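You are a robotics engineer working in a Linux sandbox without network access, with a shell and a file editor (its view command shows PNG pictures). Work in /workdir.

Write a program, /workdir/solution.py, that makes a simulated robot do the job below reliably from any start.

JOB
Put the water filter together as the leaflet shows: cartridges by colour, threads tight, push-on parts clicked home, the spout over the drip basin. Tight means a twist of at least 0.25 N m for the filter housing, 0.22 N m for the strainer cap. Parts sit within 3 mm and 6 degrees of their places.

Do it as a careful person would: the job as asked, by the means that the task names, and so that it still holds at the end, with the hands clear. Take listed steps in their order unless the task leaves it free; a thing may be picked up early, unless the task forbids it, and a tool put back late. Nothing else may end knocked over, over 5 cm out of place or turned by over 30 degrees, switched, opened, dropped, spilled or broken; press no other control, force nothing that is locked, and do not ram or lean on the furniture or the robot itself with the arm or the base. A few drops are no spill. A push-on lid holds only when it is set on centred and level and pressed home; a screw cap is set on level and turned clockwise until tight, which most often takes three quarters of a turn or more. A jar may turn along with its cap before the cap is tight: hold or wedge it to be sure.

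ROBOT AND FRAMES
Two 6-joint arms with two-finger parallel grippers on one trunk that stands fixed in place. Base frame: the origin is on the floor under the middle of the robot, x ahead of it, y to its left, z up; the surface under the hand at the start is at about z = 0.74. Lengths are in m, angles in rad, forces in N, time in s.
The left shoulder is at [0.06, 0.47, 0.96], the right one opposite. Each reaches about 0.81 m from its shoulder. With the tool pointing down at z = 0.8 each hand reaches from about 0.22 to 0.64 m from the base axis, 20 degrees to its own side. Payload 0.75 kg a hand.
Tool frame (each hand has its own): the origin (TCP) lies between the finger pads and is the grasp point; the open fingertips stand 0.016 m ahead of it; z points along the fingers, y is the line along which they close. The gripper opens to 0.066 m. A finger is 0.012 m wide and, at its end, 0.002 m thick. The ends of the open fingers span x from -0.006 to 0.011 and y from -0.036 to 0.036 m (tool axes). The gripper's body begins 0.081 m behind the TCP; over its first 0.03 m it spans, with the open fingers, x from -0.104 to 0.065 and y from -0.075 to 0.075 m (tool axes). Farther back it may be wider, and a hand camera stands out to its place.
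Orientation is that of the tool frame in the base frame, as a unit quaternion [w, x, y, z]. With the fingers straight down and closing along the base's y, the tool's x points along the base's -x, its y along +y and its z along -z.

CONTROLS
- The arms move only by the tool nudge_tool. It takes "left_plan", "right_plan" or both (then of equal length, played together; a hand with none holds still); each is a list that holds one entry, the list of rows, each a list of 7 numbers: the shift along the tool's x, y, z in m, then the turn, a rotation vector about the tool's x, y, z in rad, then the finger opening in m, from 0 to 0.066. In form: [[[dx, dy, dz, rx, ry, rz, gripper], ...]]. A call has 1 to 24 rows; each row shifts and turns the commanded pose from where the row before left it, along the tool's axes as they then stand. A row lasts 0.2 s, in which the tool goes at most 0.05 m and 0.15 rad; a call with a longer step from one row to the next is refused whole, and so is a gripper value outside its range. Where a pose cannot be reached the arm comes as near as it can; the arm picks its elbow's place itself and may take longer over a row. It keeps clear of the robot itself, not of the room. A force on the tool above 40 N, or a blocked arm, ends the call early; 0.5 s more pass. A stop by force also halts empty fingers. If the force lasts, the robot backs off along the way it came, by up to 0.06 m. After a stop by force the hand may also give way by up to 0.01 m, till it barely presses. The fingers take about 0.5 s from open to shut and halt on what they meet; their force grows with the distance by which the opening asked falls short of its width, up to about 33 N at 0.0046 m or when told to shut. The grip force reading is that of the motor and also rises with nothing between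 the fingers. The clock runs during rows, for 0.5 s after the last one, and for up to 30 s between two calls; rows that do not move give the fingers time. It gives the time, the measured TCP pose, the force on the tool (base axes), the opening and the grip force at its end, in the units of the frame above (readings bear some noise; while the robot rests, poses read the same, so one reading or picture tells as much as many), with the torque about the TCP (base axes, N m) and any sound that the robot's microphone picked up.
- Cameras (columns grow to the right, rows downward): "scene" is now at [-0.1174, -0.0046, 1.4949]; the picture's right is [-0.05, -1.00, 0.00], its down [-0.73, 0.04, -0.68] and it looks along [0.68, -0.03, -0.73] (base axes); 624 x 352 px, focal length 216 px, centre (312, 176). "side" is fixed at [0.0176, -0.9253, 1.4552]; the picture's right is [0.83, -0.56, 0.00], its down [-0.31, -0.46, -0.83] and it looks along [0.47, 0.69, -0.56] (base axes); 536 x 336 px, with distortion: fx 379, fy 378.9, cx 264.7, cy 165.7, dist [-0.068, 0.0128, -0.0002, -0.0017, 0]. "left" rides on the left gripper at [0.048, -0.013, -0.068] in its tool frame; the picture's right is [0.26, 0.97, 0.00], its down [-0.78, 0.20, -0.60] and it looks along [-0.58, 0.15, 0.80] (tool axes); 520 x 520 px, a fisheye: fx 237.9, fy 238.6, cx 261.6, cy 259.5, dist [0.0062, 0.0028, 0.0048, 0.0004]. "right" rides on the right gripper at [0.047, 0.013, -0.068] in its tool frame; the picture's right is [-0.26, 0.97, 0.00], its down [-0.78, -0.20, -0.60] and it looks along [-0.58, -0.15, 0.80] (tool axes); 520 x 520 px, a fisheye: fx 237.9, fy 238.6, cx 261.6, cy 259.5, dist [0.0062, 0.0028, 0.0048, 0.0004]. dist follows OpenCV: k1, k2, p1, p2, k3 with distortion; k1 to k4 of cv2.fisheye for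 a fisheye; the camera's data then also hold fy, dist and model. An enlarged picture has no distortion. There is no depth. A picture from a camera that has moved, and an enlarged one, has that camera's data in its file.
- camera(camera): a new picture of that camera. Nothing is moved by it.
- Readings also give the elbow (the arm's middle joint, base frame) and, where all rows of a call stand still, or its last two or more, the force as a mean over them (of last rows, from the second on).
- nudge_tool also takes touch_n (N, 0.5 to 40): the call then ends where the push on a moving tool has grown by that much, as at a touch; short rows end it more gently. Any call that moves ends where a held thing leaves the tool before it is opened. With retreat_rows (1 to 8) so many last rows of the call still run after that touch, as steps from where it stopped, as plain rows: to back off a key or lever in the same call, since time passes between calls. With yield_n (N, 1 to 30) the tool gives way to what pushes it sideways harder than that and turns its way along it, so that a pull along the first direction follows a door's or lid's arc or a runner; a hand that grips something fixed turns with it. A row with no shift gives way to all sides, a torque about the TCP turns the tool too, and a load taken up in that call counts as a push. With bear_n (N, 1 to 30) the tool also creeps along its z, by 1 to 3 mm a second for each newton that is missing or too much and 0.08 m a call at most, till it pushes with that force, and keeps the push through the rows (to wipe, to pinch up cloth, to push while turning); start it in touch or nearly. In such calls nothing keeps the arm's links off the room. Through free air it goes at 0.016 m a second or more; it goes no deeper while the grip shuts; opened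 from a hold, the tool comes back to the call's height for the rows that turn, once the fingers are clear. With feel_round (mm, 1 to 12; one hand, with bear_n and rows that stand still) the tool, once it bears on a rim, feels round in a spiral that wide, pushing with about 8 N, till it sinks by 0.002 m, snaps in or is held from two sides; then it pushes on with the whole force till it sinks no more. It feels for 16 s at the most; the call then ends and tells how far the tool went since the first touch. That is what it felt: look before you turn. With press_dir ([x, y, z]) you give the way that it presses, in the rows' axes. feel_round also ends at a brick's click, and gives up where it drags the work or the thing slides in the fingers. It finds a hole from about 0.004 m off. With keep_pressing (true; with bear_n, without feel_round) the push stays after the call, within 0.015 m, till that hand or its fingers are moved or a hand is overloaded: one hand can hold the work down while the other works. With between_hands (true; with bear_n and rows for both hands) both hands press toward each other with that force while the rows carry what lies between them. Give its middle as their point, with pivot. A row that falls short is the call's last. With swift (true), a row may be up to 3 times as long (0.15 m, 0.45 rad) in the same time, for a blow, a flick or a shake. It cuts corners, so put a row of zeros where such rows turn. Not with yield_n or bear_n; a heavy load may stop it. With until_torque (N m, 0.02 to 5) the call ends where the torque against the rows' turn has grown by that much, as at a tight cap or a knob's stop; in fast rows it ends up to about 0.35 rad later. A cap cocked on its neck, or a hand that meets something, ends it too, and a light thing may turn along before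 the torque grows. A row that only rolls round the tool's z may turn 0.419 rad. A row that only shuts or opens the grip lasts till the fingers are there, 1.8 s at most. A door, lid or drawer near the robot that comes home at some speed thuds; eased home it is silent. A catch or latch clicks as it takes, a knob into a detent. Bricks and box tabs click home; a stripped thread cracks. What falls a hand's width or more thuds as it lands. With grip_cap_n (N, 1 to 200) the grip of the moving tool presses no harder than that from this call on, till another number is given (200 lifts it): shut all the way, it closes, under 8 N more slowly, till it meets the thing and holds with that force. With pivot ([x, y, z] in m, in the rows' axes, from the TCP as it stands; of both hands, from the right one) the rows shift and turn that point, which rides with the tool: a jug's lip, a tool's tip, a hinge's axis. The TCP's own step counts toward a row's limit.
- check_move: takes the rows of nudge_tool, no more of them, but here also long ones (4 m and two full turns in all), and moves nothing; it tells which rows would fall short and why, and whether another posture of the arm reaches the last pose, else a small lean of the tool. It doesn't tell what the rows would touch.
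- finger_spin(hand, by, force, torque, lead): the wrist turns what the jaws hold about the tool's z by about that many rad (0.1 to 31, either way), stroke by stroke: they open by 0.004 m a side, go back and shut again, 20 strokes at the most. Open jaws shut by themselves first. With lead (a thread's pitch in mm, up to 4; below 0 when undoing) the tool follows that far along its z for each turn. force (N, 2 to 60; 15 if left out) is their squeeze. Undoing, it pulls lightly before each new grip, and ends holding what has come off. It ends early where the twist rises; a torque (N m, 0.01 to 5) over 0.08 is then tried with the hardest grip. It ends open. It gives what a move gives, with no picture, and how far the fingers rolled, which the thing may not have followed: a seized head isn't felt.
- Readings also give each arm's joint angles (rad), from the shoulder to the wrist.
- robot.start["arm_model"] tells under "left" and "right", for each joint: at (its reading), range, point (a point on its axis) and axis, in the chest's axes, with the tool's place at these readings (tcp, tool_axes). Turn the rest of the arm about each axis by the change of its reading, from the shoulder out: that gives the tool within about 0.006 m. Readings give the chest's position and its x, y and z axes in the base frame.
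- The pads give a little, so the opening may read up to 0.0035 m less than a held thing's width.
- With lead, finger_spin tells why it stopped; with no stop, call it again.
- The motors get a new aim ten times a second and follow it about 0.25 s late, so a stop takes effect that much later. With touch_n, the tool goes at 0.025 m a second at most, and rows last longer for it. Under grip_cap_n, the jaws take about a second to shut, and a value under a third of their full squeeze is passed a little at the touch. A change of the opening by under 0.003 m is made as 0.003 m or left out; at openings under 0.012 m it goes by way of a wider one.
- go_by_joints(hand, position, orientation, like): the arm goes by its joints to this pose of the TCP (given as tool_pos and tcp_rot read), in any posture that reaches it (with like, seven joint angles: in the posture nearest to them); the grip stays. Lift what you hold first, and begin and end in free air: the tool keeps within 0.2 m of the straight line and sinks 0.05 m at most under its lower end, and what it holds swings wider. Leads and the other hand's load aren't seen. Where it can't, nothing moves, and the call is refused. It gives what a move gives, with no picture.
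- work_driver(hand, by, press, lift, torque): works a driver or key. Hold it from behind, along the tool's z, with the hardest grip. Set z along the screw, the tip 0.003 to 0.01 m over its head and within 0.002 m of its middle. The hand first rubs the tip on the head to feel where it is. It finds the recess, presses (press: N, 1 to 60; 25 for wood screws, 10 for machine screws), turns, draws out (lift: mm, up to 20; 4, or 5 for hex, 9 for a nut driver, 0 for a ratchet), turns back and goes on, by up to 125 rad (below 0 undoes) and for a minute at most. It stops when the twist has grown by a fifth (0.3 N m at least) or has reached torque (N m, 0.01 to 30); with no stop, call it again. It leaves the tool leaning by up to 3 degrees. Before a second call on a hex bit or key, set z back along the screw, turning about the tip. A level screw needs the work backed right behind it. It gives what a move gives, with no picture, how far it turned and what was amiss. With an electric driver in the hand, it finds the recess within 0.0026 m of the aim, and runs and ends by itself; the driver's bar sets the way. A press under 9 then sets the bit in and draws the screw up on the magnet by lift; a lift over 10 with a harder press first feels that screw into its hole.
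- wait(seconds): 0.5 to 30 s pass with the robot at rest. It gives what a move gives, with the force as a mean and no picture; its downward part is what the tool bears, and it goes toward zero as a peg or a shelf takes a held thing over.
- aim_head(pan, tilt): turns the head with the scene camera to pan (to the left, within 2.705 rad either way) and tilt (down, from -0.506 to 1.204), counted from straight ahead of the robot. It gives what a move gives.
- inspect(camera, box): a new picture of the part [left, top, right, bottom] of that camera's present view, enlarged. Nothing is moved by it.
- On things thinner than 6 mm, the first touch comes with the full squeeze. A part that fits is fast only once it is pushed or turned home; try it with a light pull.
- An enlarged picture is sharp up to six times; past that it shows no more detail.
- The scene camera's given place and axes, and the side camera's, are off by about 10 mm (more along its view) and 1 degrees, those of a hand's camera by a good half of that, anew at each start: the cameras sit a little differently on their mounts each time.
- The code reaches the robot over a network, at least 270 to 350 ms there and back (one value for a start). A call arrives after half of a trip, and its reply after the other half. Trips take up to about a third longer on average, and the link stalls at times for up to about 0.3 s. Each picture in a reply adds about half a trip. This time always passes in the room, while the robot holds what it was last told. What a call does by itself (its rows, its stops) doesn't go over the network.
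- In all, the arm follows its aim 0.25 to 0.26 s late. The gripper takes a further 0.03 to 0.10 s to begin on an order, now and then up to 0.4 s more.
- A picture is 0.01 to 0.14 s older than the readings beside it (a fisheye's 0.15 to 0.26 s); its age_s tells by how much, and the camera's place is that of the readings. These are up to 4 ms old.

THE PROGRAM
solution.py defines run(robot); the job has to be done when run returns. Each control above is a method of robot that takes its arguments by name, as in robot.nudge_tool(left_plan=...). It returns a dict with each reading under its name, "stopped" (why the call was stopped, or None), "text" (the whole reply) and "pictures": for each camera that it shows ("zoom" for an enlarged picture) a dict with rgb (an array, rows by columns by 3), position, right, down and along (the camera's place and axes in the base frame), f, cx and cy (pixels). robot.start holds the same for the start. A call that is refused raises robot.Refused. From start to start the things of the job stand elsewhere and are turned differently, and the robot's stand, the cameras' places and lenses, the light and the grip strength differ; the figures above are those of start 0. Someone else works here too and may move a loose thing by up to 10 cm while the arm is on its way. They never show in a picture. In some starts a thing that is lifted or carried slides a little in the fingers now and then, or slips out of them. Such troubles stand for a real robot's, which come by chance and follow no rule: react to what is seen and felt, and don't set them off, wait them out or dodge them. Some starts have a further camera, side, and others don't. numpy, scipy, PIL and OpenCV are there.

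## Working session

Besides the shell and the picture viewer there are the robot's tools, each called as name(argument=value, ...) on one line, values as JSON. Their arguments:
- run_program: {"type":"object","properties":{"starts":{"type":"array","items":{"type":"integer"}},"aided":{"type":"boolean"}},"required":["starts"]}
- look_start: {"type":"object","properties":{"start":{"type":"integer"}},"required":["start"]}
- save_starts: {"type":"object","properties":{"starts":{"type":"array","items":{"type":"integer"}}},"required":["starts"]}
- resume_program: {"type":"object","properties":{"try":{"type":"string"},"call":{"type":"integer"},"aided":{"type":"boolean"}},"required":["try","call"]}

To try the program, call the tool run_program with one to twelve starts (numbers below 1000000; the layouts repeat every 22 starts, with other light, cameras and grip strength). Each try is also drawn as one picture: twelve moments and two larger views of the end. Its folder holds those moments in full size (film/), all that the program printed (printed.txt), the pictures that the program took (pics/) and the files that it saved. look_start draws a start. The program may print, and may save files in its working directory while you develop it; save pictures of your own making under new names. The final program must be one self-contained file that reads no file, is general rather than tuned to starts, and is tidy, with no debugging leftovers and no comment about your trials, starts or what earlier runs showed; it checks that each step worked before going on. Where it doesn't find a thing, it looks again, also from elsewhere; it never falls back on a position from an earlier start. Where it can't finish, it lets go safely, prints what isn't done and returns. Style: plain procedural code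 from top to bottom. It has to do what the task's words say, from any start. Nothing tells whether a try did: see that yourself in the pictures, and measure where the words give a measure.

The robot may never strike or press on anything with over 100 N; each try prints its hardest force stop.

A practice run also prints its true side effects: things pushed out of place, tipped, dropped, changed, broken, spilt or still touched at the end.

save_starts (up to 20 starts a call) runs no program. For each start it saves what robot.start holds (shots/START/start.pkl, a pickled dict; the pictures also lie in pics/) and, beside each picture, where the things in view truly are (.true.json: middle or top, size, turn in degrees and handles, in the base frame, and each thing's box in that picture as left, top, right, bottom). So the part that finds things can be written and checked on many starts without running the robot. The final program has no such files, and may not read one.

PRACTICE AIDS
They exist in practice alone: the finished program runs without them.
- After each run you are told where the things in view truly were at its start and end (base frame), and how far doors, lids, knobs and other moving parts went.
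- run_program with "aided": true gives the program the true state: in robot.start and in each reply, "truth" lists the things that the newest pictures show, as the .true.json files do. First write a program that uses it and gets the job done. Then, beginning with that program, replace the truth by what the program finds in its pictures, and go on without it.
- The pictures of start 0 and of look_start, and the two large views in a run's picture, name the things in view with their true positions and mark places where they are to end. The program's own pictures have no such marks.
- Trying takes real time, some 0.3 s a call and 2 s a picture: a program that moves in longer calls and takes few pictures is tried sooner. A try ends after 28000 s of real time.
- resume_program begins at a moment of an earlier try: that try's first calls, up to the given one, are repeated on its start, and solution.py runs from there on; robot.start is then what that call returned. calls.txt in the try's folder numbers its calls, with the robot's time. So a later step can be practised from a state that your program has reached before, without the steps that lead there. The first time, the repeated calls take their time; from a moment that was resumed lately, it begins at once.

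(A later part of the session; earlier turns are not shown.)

```bash
cd /workdir; cat src/h_survey.py src/ia_freeing.py src/k_run.py
```

```text
# ---------------------------------------------------------------- getting to know the room and the arms

BASE_MIDDLE = np.array([-0.035, -0.04, 0])


def scene_view(picture):
    view = make_view(picture)
    view["T"] = ROOM["scene_error"] @ view["T"]
    return view


def scene_closely(robot, point, focal=900):
    """An enlarged picture from the head's camera round a point."""
    lens = ROOM["scene_lens"]
    size = np.array(lens["usable"].shape[::-1])
    half = size * lens["f"][0] / focal / 2
    middle = np.clip(project(lens, point), half, size - half)
    return scene_view(robot.inspect(camera="scene", box=np.append(middle - half, middle + half).tolist())["pictures"]["zoom"])


def find_base(robot):
    """Finds the base and, since it stands level on the table, sets the head's camera right by it."""
    robot.aim_head(pan=0, tilt=0.87)
    ROOM["scene_error"] = np.eye(4)
    lens = ROOM["scene_lens"] = classify(balanced(scene_view(robot.camera(camera="scene")["pictures"]["scene"])))
    ways = [pose(PLATE_TOP * UP, rot_z(yaw * DEG)) for yaw in range(-20, 21, 5)]
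    for _, T in search(lens, BASE, ways, grid_of(np.arange(0.33, 0.79, 0.008), np.arange(-0.31, 0.31, 0.008)))[:6]:
        view = scene_closely(robot, apply(T, BASE_MIDDLE), 1000)
        motion, share, _, _ = fit([view], moved(T, BASE), TABLE, apply(T, BASE_MIDDLE), free_motions(0.012, 0.025), 32, 4)
        if share > 0.5:
            seen, eye = motion @ T, view["T"][:3, 3]
            ray = turn_onto(seen[:3, 2], UP) @ (seen[:3, 3] - eye)
            ROOM["base"] = pose(eye + ray * (PLATE_TOP - eye[2]) / ray[2], levelled(seen)[:3, :3])
            ROOM["home"], ROOM["scene_error"] = ROOM["base"], ROOM["base"] @ inv(seen)
            lens["T"] = ROOM["scene_error"] @ lens["T"]
            return True
    return False


def hide_dark(view):
    """Leaves the broad dark patches of a picture, which are the robot's own, out of use."""
    dark = cv2.morphologyEx(np.uint8(view["image"].max(2) < 55), cv2.MORPH_OPEN, np.ones((19, 19), np.uint8))
    return dict(view, usable=view["usable"] * (1 - cv2.dilate(dark, np.ones((13, 13), np.uint8))))


def learn_mount(hand, views):
    """Finds how the camera sits on the hand from where it shows the fingertips."""
    arm = ARMS[hand]
    merged = dict(views[0], T=arm["told_mount"], image=np.mean([view["image"] for view in views], 0))
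    backdrop = [box(3, 3, 0.3, 0.4, "white")]
    guesses = [pose(0.005 * merged["T"][:3, :3] @ shift) for shift in itertools.product((-2, -1, 0, 1, 2), (-2, -1, 0, 1, 2), (-1, 1))]
    fits = [(fit([merged], moved(T, fingertips(arm["gap"])), backdrop, np.zeros(3), 0.006 * np.eye(6)[:3], 20), T) for T in guesses]
    (motion, share, _, _), T = max(fits, key=lambda result: result[0][1])
    arm["mount"] = inv(motion @ T) @ arm["told_mount"]
    return share


def sight_base(hand, view, doubt):
    """Finds the base in a picture from a hand and keeps the camera's place by it, to learn the arm's faults from."""
    arm = ARMS[hand]
    camera = true_pose(hand, view["angles"]) @ mount(hand)
    view = dict(view, T=camera)
    others = TABLE + moved(true_pose(hand, view["angles"]), fingers(arm["gap"]))
    freedom = free_motions(0.002 + 0.2 * doubt, doubt)
    ticks = [0] if doubt < 0.03 else [-0.06, 0, 0.06]
    guesses = [turned_about(camera[:3, 3], turn(camera[:3, :3] @ [a, b, 0])) for a in ticks for b in ticks]
    fits = [(fit([view], moved(T @ ROOM["base"], BASE), others, camera[:3, 3], freedom, 24, 4), T) for T in guesses]
    (motion, share, count, information), T = max(fits, key=lambda result: result[0][1] * result[0][2] ** 0.5)
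    if share < 0.55 or count < 120:
        return False
    spread = freedom.T @ np.linalg.inv(information + 0.01 * np.eye(6)) @ freedom * 4 + free_motions(0.001, 0.0035) ** 2
    arm["sightings"].append((view["angles"], inv(motion @ T) @ camera, np.linalg.inv(np.linalg.cholesky(spread))))
    learn_faults(hand)
    return True


def learn_arm(robot, hand):
    """Looks at the base from several postures, to learn how the hand and its camera really stand."""
    middle, views = apply(ROOM["base"], BASE_MIDDLE), []
    for swing, lean, roll in ((0, 5, 0), (-35, 20, 0), (-25, 42, 20), (0, 38, 0), (25, 42, -20), (35, 20, 0), (0, 15, 45), (0, 15, -45)):
        azimuth = heading(middle - shoulder(hand)) + swing * DEG
        place = middle + rot_z(azimuth) @ [-0.075 - 0.0008 * lean, 0, 0.18]
        angles = within_reach(hand, pose(place, leaning(azimuth, lean * DEG) @ rot_z(roll * DEG)))
        follow(robot, hand, joint_line(hand, ARMS[hand]["angles"], angles), rest=2)
        views.append(look(robot, hand))
    if learn_mount(hand, views) < 0.4:
        return False
    for _ in range(2):
        views = [view for view in views if not sight_base(hand, hide_dark(view), 0.05 if len(ARMS[hand]["sightings"]) < 2 else 0.015)]
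    return len(ARMS[hand]["sightings"]) >= 4


# ---------------------------------------------------------------- finding the parts

PLAIN, CONVINCING = 0.75, 0.45
SEARCH_ORDER = [*FIXTURES, "ring", "spout", "sediment", "membrane", "housing", "carbon", "basin", "grid", "knob", "cap", "elbow", "gauze"]


def mosaic(tiles):
    """One view made of enlarged pictures from one camera."""
    centre = np.max([tile["c"] for tile in tiles], 0)
    size = np.max([centre - tile["c"] + tile["usable"].shape[::-1] for tile in tiles], 0).astype(int)
    whole = dict(tiles[0], c=centre, image=np.zeros((size[1], size[0], 3), np.float32), usable=np.zeros(size[::-1], np.uint8))
    for tile in map(balanced, tiles):
        shift = np.column_stack([np.eye(2), centre - tile["c"]])
        inside = cv2.warpAffine(tile["usable"], shift, size, flags=cv2.INTER_NEAREST) > 0
        whole["image"][inside], whole["usable"][inside] = cv2.warpAffine(tile["image"], shift, size)[inside], 1
    return whole


def view_table(robot):
    """The whole table, enlarged, as the head's camera sees it with both arms out of the way."""
    for hand in ARMS:
        park(robot, hand)
    lens = ROOM["scene_lens"]
    size = np.array(lens["usable"].shape[::-1]) * lens["f"][0] / 950
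    corners = project(lens, [(0.22, 0, TABLE_TOP), (0.56, -0.06, TABLE_TOP), (0.88, 0, TABLE_TOP + 0.1)])
    middle = np.array([corners[1, 0], corners[::2, 1].mean()])
    middles = [middle + 0.98 * size * [column, row] for column in (-1, 0, 1) for row in (-0.5, 0.5)]
    return classify(mosaic([scene_view(robot.inspect(camera="scene", box=[*(m - size / 2), *(m + size / 2)])["pictures"]["zoom"])
                            for m in middles]))


def worth_a_look(part, places, within):
    """Which places lie within a distance of where a part last was, and have not twice turned out to be empty."""
    last = pose() if part["last"] is None else part["last"]
    distances = [np.linalg.norm(places[..., :2] - T[:2, 3], axis=-1) for T in (last, *part["missed"])]
    return (distances[0] < within) & (sum(distance < 0.015 for distance in distances[1:]) < 2)


def places_to_search(view, part, others, within):
    """The free places on the table, the base's plate or a stand at which a view shows something that may be the part."""
    step = dict(ring=0.0025, leaflet=0.01).get(part["kind"], 0.004)
    places = grid_of(np.arange(0.18, 0.9, step), np.arange(-0.72, 0.66, step) + ROOM["home"][1, 3])
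    places = places[worth_a_look(part, places, within)]
    stands = [shape_of(stand)[0] for stand in map(stand_of, STAND) if stand is not None and part["kind"] not in FIXTURES]
    for slab in moved(ROOM["base"], BASE[:1]) + stands:
        top = slab["T"][2, 3] + slab["half"][2]
        places[distance_to([slab], places + (top - 0.001) * UP) < 0, 2] = top - TABLE_TOP
    points = places + (TABLE_TOP + 0.012) * UP
    shown = in_view(view, points) if len(points) else []
    if part["kind"] == "ring" or not any(shown):
        return places[shown]
    busy = cv2.dilate(np.uint8(view["fits"][..., CLASSES.index("table")] < 0.3), np.ones((9, 9), np.uint8))
    shown &= sample(busy, project(view, points)[:, None], cv2.INTER_NEAREST)[:, 0] > 0
    return places[shown][distance_to(others, points[shown]) > 0.005]


def likely_poses(part, within):
    """Where to look for a part first: where it last was, on its stand and, if it was lost near its seat, on that."""
    kind, last, stand = part["kind"], part["last"], stand_of(part["kind"])
    likely = [] if stand is None else [stand["T"] @ T for T in ON_STAND[kind]]
    if last is not None:
        likely.append(last)
        if "seat" in part and np.linalg.norm((seat_of(part) - last)[:2, 3]) < 0.06:
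            likely += [pose(seat_of(part)[:3, 3] + share * part["sink"] * UP, levelled(last)[:3, :3]) for share in (0, 0.5, 1)]
    taken = [other["T"][:3, 3] for other in ROOM["parts"] if other["kind"] == kind and other["T"] is not None and other is not part]
    return [T for T in likely if worth_a_look(part, T[:3, 3], within) and not any(np.linalg.norm(T[:3, 3] - p) < 0.03 for p in taken)]


def find_part(view, part, others, within=2.0):
    """Looks for a part in a view: where it is likely to be, then all round. Returns how convincing that is, and the pose."""
    kind, last, tilt = part["kind"], part["last"], 0.01 if part["level"] else 0.1
    solids = SHAPES[kind]
    if kind == "board":
        rings = ON_STAND["ring"] if last is None else [inv(last) @ whereabouts(ring) for ring in ROOM["parts"] if rests_on(part, ring)]
        solids = solids + [solid for T in rings for solid in moved(T, SHAPES["ring"])]
    found = [(0.0, None)] + [verify(view, solids, T, others, tilt) for T in likely_poses(part, within)]
    near = np.arange(-0.024, 0.025, 0.003)
    if last is not None and not part["missed"] and max(score for score, _ in found) < PLAIN:
        found.append(spot(view, solids, [shifted(last, -last[:3, 3] * [1, 1, 0])], grid_of(*last[:2, 3, None] + near), others, tilt))
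    for lying in (True, False) if kind in ("housing", "elbow") else (False, True):
        if max(score for score, _ in found) < (CONVINCING if kind == "spout" else PLAIN):
            found.append(spot(view, solids, ways_to_rest(kind, lying), places_to_search(view, part, others, within), others, tilt))
    return max(found, key=lambda option: option[0])


def find_parts(view, parts, hidden=()):
    """Looks for these parts, the plainest first, and once more for those that the others may have been hiding."""
    for needed in (PLAIN, CONVINCING):
        for part in sorted(parts, key=lambda part: SEARCH_ORDER.index(part["kind"])):
            if part["T"] is None:
                score, T = find_part(view, part, TABLE + surroundings() + list(hidden))
                if score > (CONVINCING if part["kind"] in (*FIXTURES, "spout") else needed):
                    part.update(T=T, last=T)


def shift_base(T):
    """Notes that the base, with all that is on it, has slid to about T."""
    level = pose([*T[:2, 3], PLATE_TOP], rot_z(heading(T[:3, 0])))
    for part in ROOM["parts"]:
        if part["on"]:
            part["T"] = level @ inv(ROOM["base"]) @ part["T"]
    ROOM["base"] = level


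def seek_base(view, others, within):
    """Looks for the base, with what is on it, round where it was. Returns its pose, None if the view doesn't show it."""
    load = [solid for part in ROOM["parts"] if part["on"] for solid in moved(inv(ROOM["base"]), shape_of(part))]
    ticks = np.arange(-within, within, 0.005)
    ways = [pose(PLATE_TOP * UP, rot_z(yaw * DEG) @ ROOM["base"][:3, :3]) for yaw in range(-15, 16, 3)]
    score, T = spot(view, BASE + load, ways, grid_of(*ROOM["base"][:2, 3, None] + ticks), others)
    return T if score > CONVINCING else None


def survey(robot):
    """Looks over the table for all loose things. One that is hidden now is taken to be where it was."""
    view = view_table(robot)
    base = seek_base(view, TABLE, 0.13)
    if base is not None and np.linalg.norm((base - ROOM["base"])[:3, 3]) > 0.004:
        shift_base(base)
    loose = [part for part in ROOM["parts"] if not part["on"]]
    before = [part["T"] for part in loose]
    for part, T in zip(loose, before):
        if T is not None and verify(view, SHAPES[part["kind"]], T, TABLE + surroundings(part))[0] < CONVINCING:
            part.update(T=None, last=T, level=part["kind"] in FIXTURES)
    find_parts(view, loose)
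    for part, T in zip(loose, before):
        if part["T"] is None and T is not None:
            part.update(T=T, level=True)


def find_again(robot, part):
    """Looks for a part that is not where it was: with the head's camera, then with the hands' from over the table."""
    survey(robot)
    spots = [(x, y) for x in (0.42, 0.62) for y in (-0.45, -0.15, 0.15, 0.42)] + [(0.76, y) for y in (-0.4, -0.1, 0.15, 0.4)]
    last = ROOM["base"] if part["last"] is None else part["last"]
    for x, y in sorted(spots, key=lambda at: np.linalg.norm(last[:2, 3] - at)):
        if part["T"] is not None:
            break
        hand = "left" if y > 0 else "right"
        azimuth = heading([x, y, 0] - shoulder(hand))
        ARMS[hand]["opening"] = WIDE_OPEN
        travel(robot, hand, within_reach(hand, pose([x, y, 1.02] - 0.13 * rot_z(azimuth)[:, 0], leaning(azimuth, 0))))
        view = classify(balanced(look(robot, hand)))
        find_parts(view, [part], moved(view["tool"], fingers(WIDE_OPEN)))
    return part["T"] is not None
# ---------------------------------------------------------------- getting at parts that can't be gripped where they are

DRAWING_FORCE = 5


def least_cost(part, solids):
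    """What the easiest grip on a part costs among these solids."""
    return next(take_costs(part, solids)).min()


def shift_part(robot, part, coming=()):
    """Moves a part to a free place where it can be taken even when more solids have come. False if there is no way to."""
    kind, solids = part["kind"], surroundings(part)
    here, tools = take_costs(part, solids)
    places = places_for(part, [*solids, *coming]) if np.isfinite(here).any() else []
    cost = np.array([here + [grip_costs(hand, kind, T, [*solids, *coming], np.isfinite(here).any(0))[0] for hand in SIDE] for T in places])
    if not np.isfinite(cost).any():
        return False
    place, side, grip = np.unravel_index(cost.argmin(), cost.shape)
    if take(robot, list(SIDE)[side], part, tools[side, grip], grips(kind)[1][grip]):
        put_down(robot, list(SIDE)[side], places[place])
    return True


def make_room(robot, part, others):
    """Moves aside one of these other parts that bars the grip which would be the easiest on a part without them. False if none does."""
    cost, tools = take_costs(part, surroundings(part, *others))
    side, grip = np.unravel_index(cost.argmin(), cost.shape)
    hand, at, width = list(SIDE)[side], tools[side, grip], grips(part["kind"])[1][grip]
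    kept_free = [cyl(0.11, TABLE_TOP, TABLE_TOP + 0.02, "unknown", apply(at, -0.08 * UP)[:2])]
    return np.isfinite(cost.min()) and any(shift_part(robot, other, kept_free) for other in others
                                           if np.isinf(tool_costs(hand, at[None], width, shape_of(other), LIFT)[0]))


def touching(place):
    """The tool's poses in which the lowest corner of its fingertips is at a place, and that corner for each."""
    azimuth, lean = np.reshape(np.meshgrid(np.arange(-90, 91, 7.5) * DEG, np.arange(0, 68, 7.5) * DEG), (2, -1))
    corners = np.array([FINGER_X, 0, FINGER_END]) + np.minimum(lean / (12 * DEG), 1)[:, None] * [0.0055, 0, 0]
    return pose(place, leaning(azimuth, lean)) @ pose(-corners), corners


def stands_tall(part):
    return part["kind"] != "spout" and np.ptp(apply(part["T"], surface_points(part["kind"]))[:, 2]) > 0.07


def plan_drawing(part, solids):
    """How to draw a part to where it can be gripped, or nearer: the hand, the tool's pose, the pinch's width (0: pressed on), the shift."""
    points = apply(part["T"], surface_points(part["kind"]))
    middle, top = points.mean(0), points[:, 2].max()
    if stands_tall(part) or np.ptp(points, axis=0).max() < 0.045:
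        width, places = 0.048, [[*middle[:2], max(middle[2] - 0.003, top - 0.016)]]
    else:
        width, places = 0, [[*apply(part["T"], z * UP)[:2], top] for z in (-0.03, 0, 0.03)]
    tools, best = np.vstack([touching(place)[0] for place in places]), (np.inf, None)
    for hand in SIDE:
        here, outward = tool_costs(hand, tools, width, solids, 0.02, True), (part["T"][:3, 3] - shoulder(hand)) * [1, 1, 0]
        for shift in rot_z(np.arange(0, 360, 20) * DEG)[..., 0] * 0.04 if np.isfinite(here.min()) else ():
            if clearance(shifted(part["T"], np.outer([0.5, 1], shift)), part_balls(part["kind"]), solids, -1).min() > 0.004:
                cost = here + tool_costs(hand, shifted(tools, shift), width, solids, 0.02, True)
                gain = -shift @ unit(outward) * (np.linalg.norm(outward) > 0.62)
                then = min(least_cost(dict(part, T=shifted(part["T"], shift)), solids), 15 if gain > 0.02 else np.inf)
                best = min(best, (0.2 * cost.min() + then - 200 * gain, (hand, tools[cost.argmin()], width, shift)), key=lambda way: way[0])
    return best[1]


def draw(robot, part):
    """Draws a part along the table: pinched if it is small or stands, else under the fingertips. False if there is no way to."""
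    plan, expected = plan_drawing(part, surroundings(part)), part["T"]
    if plan is None:
        return False
    hand, at, width, shift = plan
    ARMS[hand]["opening"] = WIDE_OPEN
    travel(robot, hand, within_reach(hand, at @ pose([0, 0, -BACK_OFF])))
    if locate(robot, hand, part):
        at = shifted(at, (part["T"] - expected)[:3, 3])
        approach(robot, hand, shifted(at, 0.005 * UP * (not width)), width)
        if width:
            set_opening(robot, hand, 0, grip_cap_n=200)
        raised = shifted(at, 0.006 * UP * stands_tall(part))
        across = straight_line(raised, shifted(raised, shift), 0.004)
        path = angles_for(hand, np.array([at, raised, raised, *across, shifted(at, shift), shifted(at, shift)]))
        path = path + SOFTNESS * torques_for(hand, np.array([FINGER_X, 0, FINGER_END]), 0 if width else DRAWING_FORCE)
        follow(robot, hand, path, free=False)
        set_opening(robot, hand, opening_for(width))
        slide(robot, hand, shifted(tool(hand), 0.025 * UP), stride=0.006)
        ARMS[hand]["opening"] = WIDE_OPEN
        back_off(robot, hand)
        part["T"] = shifted(part["T"], 0.6 * shift)
        locate(robot, hand, part)
    return True


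def free_up(robot, part):
    """Makes one move towards being able to grip a part; False if there is none. The spout can't stand, so it is the last to be moved."""
    others = [other for other in loose_parts() if other is not part and other["T"] is not None]
    return (make_room(robot, part, [other for other in others if other["kind"] != "spout"]) or draw(robot, part)
            or make_room(robot, part, others))


def barred(part, coming):
    """Whether a part can't be gripped as it is, or solids that are to come would make that much harder; other loose parts aside."""
    solids = surroundings(*loose_parts())
    now = least_cost(part, solids)
    return np.isinf(now) or least_cost(part, solids + coming) > max(10, now + 3)


def clear_the_way(robot, steps):
    """Moves to the front of the table those parts that the cartridges and housings, once they are on, would bar the way to."""
    if any(part["T"] is None for part in loose_parts()):
        survey(robot)
    for part in [part for part in loose_parts() if part["kind"] != "spout"]:
        its_turn = max(k for k, step in enumerate(steps) if step[0] == part["kind"])
        coming = [solid for kind, place, height, _, _ in steps[:its_turn] if height > 0.05
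                  for solid in moved(ROOM["base"] @ pose([*place, height]), SHAPES[kind])]
        for _ in range(6 if coming else 0):
            if part["T"] is None and not find_again(robot, part) or not barred(part, coming):
                break
            if not (shift_part(robot, part, coming) or free_up(robot, part)):
                break
# ---------------------------------------------------------------- the job


def set_task(part, step):
    """Notes where on the base a part is to go. The grid's place goes by the basin, which has play in its frame."""
    kind, place, height, yaw, sink = step
    part.update(seat=pose([*place, height], rot_z(yaw * DEG)), sink=sink, clicks=HEARD["clicks"])
    if kind == "grid":
        basin = inv(ROOM["base"]) @ next(other["T"] for other in ROOM["parts"] if other["kind"] == "basin")
        play = np.clip(basin[:2, 3] - place, -0.0007, 0.0007)
        part["seat"] = pose([*(place + play), height], rot_z(np.clip(wrap(heading(basin[:3, 0]), np.pi / 2), -1.5 * DEG, 1.5 * DEG)))
    return part


def easiest_part(robot, step):
    """Of the loose parts that will do for a step, the one that is the easiest to bring."""
    parts = [set_task(part, step) for part in loose_parts(step[0])]
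    seen = [part for part in parts if part["T"] is not None]
    if len(seen) < 2:
        return (seen + parts)[0]
    plans = [plan_grip(part) for part in seen]
    return seen[np.argmin([np.inf if plan is None else plan[4] for plan in plans])]


def get_ready(robot):
    """Parks the arms, finds the base and the parts, and learns how the arms really stand."""
    meet_arms(robot)
    for hand, arm in ARMS.items():
        follow(robot, hand, joint_line(hand, arm["angles"], rest_angles(hand)), rest=0)
        settle_aim(robot, hand, rest_angles(hand))
    if not (find_base(robot) or find_base(robot)):
        return False
    ROOM["parts"] = [dict(kind=kind, T=None, last=None, on=False, level=True, missed=[])
                     for kind in (*FIXTURES, *[step[0] for step in ORDER])]
    survey(robot)
    for hand in ARMS:
        learnt = learn_arm(robot, hand) or learn_arm(robot, hand)
        park(robot, hand)
        if not learnt:
            return False
    return True


def finish_up(robot):
    """Sets down what a hand still holds and takes both hands clear."""
    for hand, arm in ARMS.items():
        if arm["holds"] is not None:
            put_down(robot, hand)
        park(robot, hand)


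def work_through(robot, steps):
    """Does the steps in their order and strikes each off once it is done. Stops at one that can't be done."""
    while steps:
        if steps[0] in (ORDER[3], ORDER[6]):
            clear_the_way(robot, steps)
        if not mount_part(robot, easiest_part(robot, steps[0])):
            return
        steps.pop(0)


def undone_steps(robot):
    """The basin and the grid only lie in their places, so they are looked for once more. Returns the steps to do again."""
    parts = [part for part in ROOM["parts"] if part["kind"] in ("basin", "grid")]
    for part in parts:
        part["on"] = False
    survey(robot)
    for part in parts:
        part["on"] = np.linalg.norm((part["T"] - seat_of(part))[:3, 3]) < 0.008
    return [step for step in ORDER if loose_parts(step[0])]


def run(robot):
    steps = list(ORDER)
    if get_ready(robot):
        try:
            work_through(robot, steps)
            if not steps:
                steps = undone_steps(robot)
                work_through(robot, steps)
        except robot.Refused as refusal:
            print("The robot refused a call:", refusal)
        finish_up(robot)
    if steps:
        print("Not done:", ", ".join(step[0] for step in steps))
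```

```bash
cd /workdir; cat src/e_arm.py
```

```text
# ---------------------------------------------------------------- the arms' geometry

SIDE = dict(left=-1, right=1)
UPPER_ARM, FOREARM, HAND_LENGTH = np.array([0.05955, 0, 0.3]), 0.3, 0.1998
ARMS = {}


def shoulder(hand):
    return np.array([0.06, -0.47 * SIDE[hand], 0.96])


def chain(hand, angles):
    """For joint angles (any stack of six): the tool's pose, a point on each joint's axis and these axes."""
    a = np.moveaxis(np.asarray(angles), -1, 0)
    waist = rot_z(a[0])
    fore = waist @ rot_y(a[1] + a[2])
    rolled = fore @ rot_z(a[3])
    R = rolled @ rot_y(a[4]) @ rot_z(a[5])
    elbow = shoulder(hand) + waist @ rot_y(a[1]) @ UPPER_ARM
    wrist = elbow + FOREARM * fore[..., 2]
    root = 0 * elbow + shoulder(hand)
    axes = [waist[..., 2], waist[..., 1], waist[..., 1], fore[..., 2], rolled[..., 1], R[..., 2]]
    return pose(wrist + HAND_LENGTH * R[..., 2], R), np.stack([root, root, elbow] + 3 * [wrist], -2), np.stack(axes, -2)


def solve_chain(hand, T):
    """The joint angles, elbow up and wrist bent down, for tool poses; nan where out of reach."""
    w = T[..., :3, 3] - HAND_LENGTH * T[..., :3, 2] - shoulder(hand)
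    upper, crook = np.linalg.norm(UPPER_ARM), np.arctan2(UPPER_ARM[0], UPPER_ARM[2])
    cosine = (np.sum(w * w, -1) - upper ** 2 - FOREARM ** 2) / (2 * upper * FOREARM)
    bend = np.arccos(np.where(abs(cosine) <= 1, cosine, np.nan))
    raised = np.arctan2(np.hypot(w[..., 0], w[..., 1]), w[..., 2]) - crook
    raised = raised - np.arctan2(FOREARM * np.sin(bend), upper + FOREARM * np.cos(bend))
    M = np.swapaxes(rot_z(heading(w)) @ rot_y(raised + bend + crook), -1, -2) @ T[..., :3, :3]
    return np.stack([heading(w), raised, bend + crook, heading(M[..., 2]), np.arccos(np.clip(M[..., 2, 2], -1, 1)),
                     np.arctan2(M[..., 2, 1], -M[..., 2, 0])], -1)


def jacobian(hand, angles, point):
    """How each joint shifts a point of the tool and turns the tool."""
    _, points, axes = chain(hand, angles)
    return np.hstack([np.cross(axes, point - points), axes]).T


def loads(hand, angles):
    """The torque of the arm's own weight about each joint."""
    T, points, axes = chain(hand, angles)
    masses = [(1, 8, 0.35 * points[..., 1, :] + 0.65 * points[..., 2, :]), (2, 8, (points[..., 2, :] + points[..., 3, :]) / 2),
              (5, 7, T[..., :3, 3] + T[..., :3, :3] @ [-0.012, 0, -0.105])]
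    return sum(weight * np.cross(axes, centre[..., None, :] - points)[..., 2] * -(np.arange(6) <= last).astype(float)
               for last, weight, centre in masses)


# An arm's faults: six joint offsets, six sags under load, the shift of its stand and the turn of its camera.
FAULT_USUAL = np.concatenate([np.zeros(6), [0, 0, 0, -0.01, -0.015, 0], np.zeros(6)])
FAULT_SPREAD = np.concatenate([[0.04, 0.02, 0.02, 0.05, 0.05, 0.05], [1e-6, 0.001, 0.002, 0.01, 0.01, 0.01], [0.02] * 3, [0.008] * 3])


def true_pose(hand, angles, faults=None):
    """Where the tool really is when the joints read these angles."""
    faults = ARMS[hand]["faults"] if faults is None else faults
    return shifted(chain(hand, angles + faults[:6] + faults[6:12] * loads(hand, angles))[0], faults[12:15])


def angles_for(hand, T):
    """What the joints have to read for the tool to be really at T."""
    faults = ARMS[hand]["faults"]
    angles = solve_chain(hand, shifted(T, -faults[12:15]))
    return angles - faults[:6] - faults[6:12] * loads(hand, angles - faults[:6])


def tool(hand):
    return true_pose(hand, ARMS[hand]["angles"])


def mount(hand, faults=None):
    """The camera's pose in the tool's frame. Its turn is reckoned about the fingertips, whose place in the picture is known."""
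    faults = ARMS[hand]["faults"] if faults is None else faults
    return turned_about(np.array([FINGER_X, 0, FINGER_END]), turn(faults[15:])) @ ARMS[hand]["mount"]


def learn_faults(hand):
    """Fits the arm's faults to all places from which its camera has seen the base."""
    arm = ARMS[hand]
    angles, cameras, weights = [np.array(column) for column in zip(*arm["sightings"])]

    def misfit(u):
        faults = FAULT_USUAL + u * FAULT_SPREAD
        off = cameras @ inv(true_pose(hand, angles, faults) @ mount(hand, faults))
        shift = np.einsum("nij,nj->ni", off[:, :3], cameras[:, :, 3]) - cameras[:, :3, 3]
        return np.append(np.einsum("nij,nj->ni", weights, np.hstack([shift, turn_vector(off[:, :3, :3])])), u)

    best = least_squares(misfit, (arm["faults"] - FAULT_USUAL) / FAULT_SPREAD, loss="soft_l1", f_scale=2)
    arm["faults"] = FAULT_USUAL + best.x * FAULT_SPREAD
    return best.fun[:6 * len(angles)].reshape(-1, 6)


# ---------------------------------------------------------------- moving the arms

DROOP = np.array([0, 0.0027, 0.0023, 0, 0.008, 0])
PLAY = np.array([0.0045, 0.0065, 0.005, 0.001, 0.001, 0.002])
PLAY_PER_LOAD = np.array([0, 0.0008, 0, 0, 0, 0])
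SOFTNESS = np.array([0.015, 0.0038, 0.0038, 0.018, 0.014, 0.02])
HEARD = dict(clicks=0, clock=0.0)


def quaternion_pose(p, q):
    return pose(p, Rotation.from_quat(np.roll(q, -1)).as_matrix())


def note_readings(reply):
    HEARD["clock"] = reply["clock"]
    HEARD["clicks"] += any(word in str(reply.get("heard")) for word in ("snap", "click"))
    for hand, arm in ARMS.items():
        arm["read"] = quaternion_pose(reply[hand + "_tool_pos"], reply[hand + "_tcp_rot"])
        told = np.delete(reply[hand + "_joint angles"], 2) * [SIDE[hand], 1, 1, SIDE[hand], 1, SIDE[hand]]
        arm["angles"] = told + joint_step(hand, told, arm["read"])
        arm["gap"] = reply[hand + "_finger_gap"]
        arm["wrench"] = np.append(reply.get(hand + "_mean force", reply[hand + "_ft_force"]), reply[hand + "_torque"])


def joint_step(hand, angles, T):
    """The small change of the angles that brings the chain's tool to T."""
    now = chain(hand, angles)[0]
    scale = np.array([1, 1, 1, 0.15, 0.15, 0.15])
    J = jacobian(hand, angles, now[:3, 3]) * scale[:, None]
    return np.linalg.solve(J.T @ J + 1e-4 * np.eye(6), J.T @ (difference(T, now) * scale))


def meet_arms(robot):
    for hand in SIDE:
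        ARMS[hand] = dict(faults=FAULT_USUAL, sightings=[], way=np.zeros(6), bias=np.zeros(6), opening=WIDE_OPEN, holds=None, slipped=False)
    note_readings(robot.start)
    for hand, arm in ARMS.items():
        arm["aim"] = arm["angles"].copy()
        arm["lens"] = make_view(robot.start["pictures"][hand])
        arm["told_mount"] = arm["mount"] = inv(arm["read"]) @ arm["lens"]["T"]


def lag(hand, angles, way):
    """How far the joints come to rest from their aim: they droop, and friction holds them back on their way."""
    load = loads(hand, angles)
    return DROOP * load - way * (PLAY + PLAY_PER_LOAD * abs(load))


def send(robot, hand, aims, **options):
    """Commands the joint angles aims, one row for each (more where the step is too long), and notes the readings."""
    arm, rows = ARMS[hand], []
    before = chain(hand, arm["aim"])[0]
    for T in chain(hand, np.array(aims))[0]:
        step = inv(before) @ T
        turned = turn_vector(step[:3, :3])
        count = int(max(np.linalg.norm(step[:3, 3]) / 0.048, np.linalg.norm(turned) / 0.145)) + 1
        rows += [[*(turn(-turned * k / count) @ step[:3, 3] / count), *(turned / count), arm["opening"]] for k in range(count)]
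        before = T
    for first in range(0, len(rows), 24):
        reply = robot.nudge_tool(**{hand + "_plan": [np.array(rows[first:first + 24]).tolist()]}, **options)
        note_readings(reply)
        if reply["stopped"]:
            break
    arm["aim"] = np.array(aims[-1])
    if reply["stopped"] or "out of reach" in reply["text"]:
        settle_aim(robot, hand, arm["angles"] - lag(hand, arm["angles"], 0))
    arm["slipped"] |= "left the tool" in str(reply["stopped"])
    return reply


def follow(robot, hand, path, rest=1, free=True, **options):
    """Takes the joints through the angles of path, one row for each, with their lag allowed for.

    A move that ends in free air tells how much the lag differs from what was expected.
    """
    arm, aims = ARMS[hand], []
    path, turning_point = [angles for angles in path if not np.isnan(angles).any()] or [arm["angles"]], arm["angles"]
    for angles in path:
        going = abs(angles - turning_point) > 0.002
        arm["way"] = np.where(going, np.sign(angles - turning_point), arm["way"])
        turning_point = np.where(going, angles, turning_point)
        aims.append(angles - lag(hand, angles, arm["way"]) - arm["bias"])
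    reply = send(robot, hand, aims + aims[-1:] * rest, **options)
    if free and not reply["stopped"] and abs(arm["angles"] - path[-1]).max() < 0.04:
        arm["bias"] = np.clip(arm["bias"] + 0.6 * (arm["angles"] - path[-1]), -0.03, 0.03)
    return reply


def settle_aim(robot, hand, angles):
    """Goes to these angles by the joints, after which the commanded pose is known exactly."""
    T = chain(hand, angles)[0]
    told = np.insert(angles, 2, 0) * [SIDE[hand], 1, 1, 1, SIDE[hand], 1, SIDE[hand]]
    try:
        note_readings(robot.go_by_joints(hand=hand, position=T[:3, 3].tolist(), like=told.tolist(),
                                         orientation=np.roll(Rotation.from_matrix(T[:3, :3]).as_quat(), 1).tolist()))
        ARMS[hand].update(aim=angles, way=np.zeros(6), bias=np.zeros(6))
    except robot.Refused:
        ARMS[hand].update(aim=ARMS[hand]["angles"], way=np.zeros(6), bias=-lag(hand, ARMS[hand]["angles"], 0))


def ease(robot, hand):
    """Takes the push off whatever the hand bears on, so that it doesn't spring when it comes free."""
    arm = ARMS[hand]
    send(robot, hand, [arm["angles"] - lag(hand, arm["angles"], 0.5 * arm["way"]) - arm["bias"]] * 2)


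def glide(robot, hand, shift):
    """Shifts the commanded pose without turning it, which the arm follows most exactly."""
    rows = int(np.linalg.norm(shift) / 0.003) + 1
    shares = np.minimum(np.arange(1, rows + 2) / rows, 1)[:, None]
    aims = solve_chain(hand, shifted(chain(hand, ARMS[hand]["aim"])[0], shares * shift))
    if not np.isnan(aims).any():
        send(robot, hand, aims)


def creep(robot, hand, step, rows=1):
    """Moves the joints by a small step from where they are, taking up the play of those that turn round."""
    arm = ARMS[hand]
    way = np.where(step != 0, np.sign(step), arm["way"])
    start = arm["aim"] + 0.9 * (lag(hand, arm["angles"], arm["way"]) - lag(hand, arm["angles"], way))
    arm["way"] = way
    return send(robot, hand, [start + step * min(k / rows, 1) for k in range(1, rows + 2)])


def correct(robot, hand, goal, point, within):
    """One step that brings a point riding with the tool towards its goal, sparing joints that would move too little.

    within is what counts as near enough sideways, in height and in tilt. Returns False if it is near enough already.
    """
    arm = ARMS[hand]
    scale = 1 / np.repeat(within, [2, 1, 3])
    now = tool(hand) @ pose(point)
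    error = difference(goal @ pose(point), now)
    rows = int(np.linalg.norm(error[:3]) / 0.003) + 1
    error = error * scale
    if max(np.hypot(*error[:2]), abs(error[2]), np.linalg.norm(error[3:])) < 1:
        return False
    J = jacobian(hand, arm["angles"], now[:3, 3]) * scale[:, None]
    options = []
    for moving in itertools.product((False, True), repeat=6):
        step = np.linalg.solve((J * moving).T @ (J * moving) + np.eye(6) / (0.02 * rows) ** 2, (J * moving).T @ error)
        doubt = np.where(step * arm["way"] > 0, 0.0003, 0.15 * PLAY + 0.0003) * moving
        options.append((np.sum((error - J @ step) ** 2) + np.sum((J * doubt) ** 2), step))
    creep(robot, hand, min(options, key=lambda option: option[0])[1], rows)
    return True


def trim(robot, hand, goal, point, within=(0.001, 0.0012, 1.5 * DEG)):
    for _ in range(3):
        if not correct(robot, hand, goal, point, within):
            break


def torques_for(hand, point, force):
    """The joints' torques for a push straight down through a point of the tool."""
    return jacobian(hand, ARMS[hand]["angles"], apply(tool(hand), point))[:3].T @ (-force * UP)


def push(robot, hand, point, force):
    """Pushes straight down through a point of the tool, by aiming each soft joint beyond where it is, and eases off."""
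    arm, torques = ARMS[hand], torques_for(hand, point, force)
    full = arm["angles"] - lag(hand, arm["angles"], np.tanh(torques)) - arm["bias"] + SOFTNESS * torques
    send(robot, hand, [*np.linspace(arm["aim"], full, 8), full, full, full])
    send(robot, hand, np.linspace(arm["aim"], arm["angles"] - lag(hand, arm["angles"], 0) - arm["bias"], 5))
    arm["way"] = np.zeros(6)


def set_opening(robot, hand, opening, **options):
    ARMS[hand]["opening"] = float(np.clip(opening, 0, WIDE_OPEN))
    send(robot, hand, [ARMS[hand]["aim"]] * 2, **options)


def joint_line(hand, start, end, pace=1.0):
    """Angles from start to end, one for each row, setting off and arriving gently."""
    poses = chain(hand, np.linspace(start, end, 9))[0]
    steps = inv(poses[:-1]) @ poses[1:]
    shifts, turns = np.linalg.norm([steps[:, :3, 3], turn_vector(steps[:, :3, :3])], axis=2)
    rows = 8 * max(shifts.max() / 0.042, turns.max() / 0.12, abs(end - start).max() / 1.2) / pace
    speed = np.minimum(1, np.minimum(np.arange(1, int(rows) + 4), np.arange(int(rows) + 3, 0, -1)) / 2.5)
    return start + (end - start) * (np.cumsum(speed) / speed.sum())[:, None]


def straight_line(start, end, stride):
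    """Poses from start to end, one for each row."""
    step = difference(end, start)
    count = int(max(np.linalg.norm(step[:3]), 0.3 * np.linalg.norm(step[3:])) / stride) + 1
    return np.array([twist(step * k / count, start[:3, 3]) @ start for k in range(1, count + 1)])


def slide(robot, hand, *goals, stride=0.012):
    """Moves the tool straight to each of the goals. Where something holds it back it eases off, and the result is False."""
    path = np.vstack([angles_for(hand, straight_line(a, b, stride)) for a, b in zip((tool(hand), *goals), goals)])
    path = path[~np.isnan(path).any(1)]
    if not len(path) or follow(robot, hand, path)["stopped"]:
        return False
    if np.linalg.norm((tool(hand) - true_pose(hand, path[-1]))[:3, 3]) > 0.012:
        ARMS[hand]["bias"] = np.zeros(6)
        ease(robot, hand)
        return False
    return True


# ---------------------------------------------------------------- the hands' cameras


def hand_view(hand, picture):
    view = make_view(picture)
    read = view["T"] @ inv(ARMS[hand]["told_mount"])
    view["angles"] = ARMS[hand]["angles"] + joint_step(hand, ARMS[hand]["angles"], read)
    view["tool"] = true_pose(hand, view["angles"])
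    view["T"] = view["tool"] @ mount(hand)
    return view


def look(robot, hand):
    return hand_view(hand, robot.camera(camera=hand)["pictures"][hand])


def look_closely(robot, hand, points):
    """An enlarged picture from a hand's camera that shows these points."""
    pixels = project(dict(ARMS[hand]["lens"], T=tool(hand) @ mount(hand)), points)
    low, high = pixels.min(0), pixels.max(0)
    half = np.clip((high - low).max() / 2 + 12, 105, 150)
    middle = np.clip((low + high) / 2, half + 1, 519 - half)
    reply = robot.inspect(camera=hand, box=np.append(middle - half, middle + half).tolist())
    return hand_view(hand, reply["pictures"]["zoom"])
```

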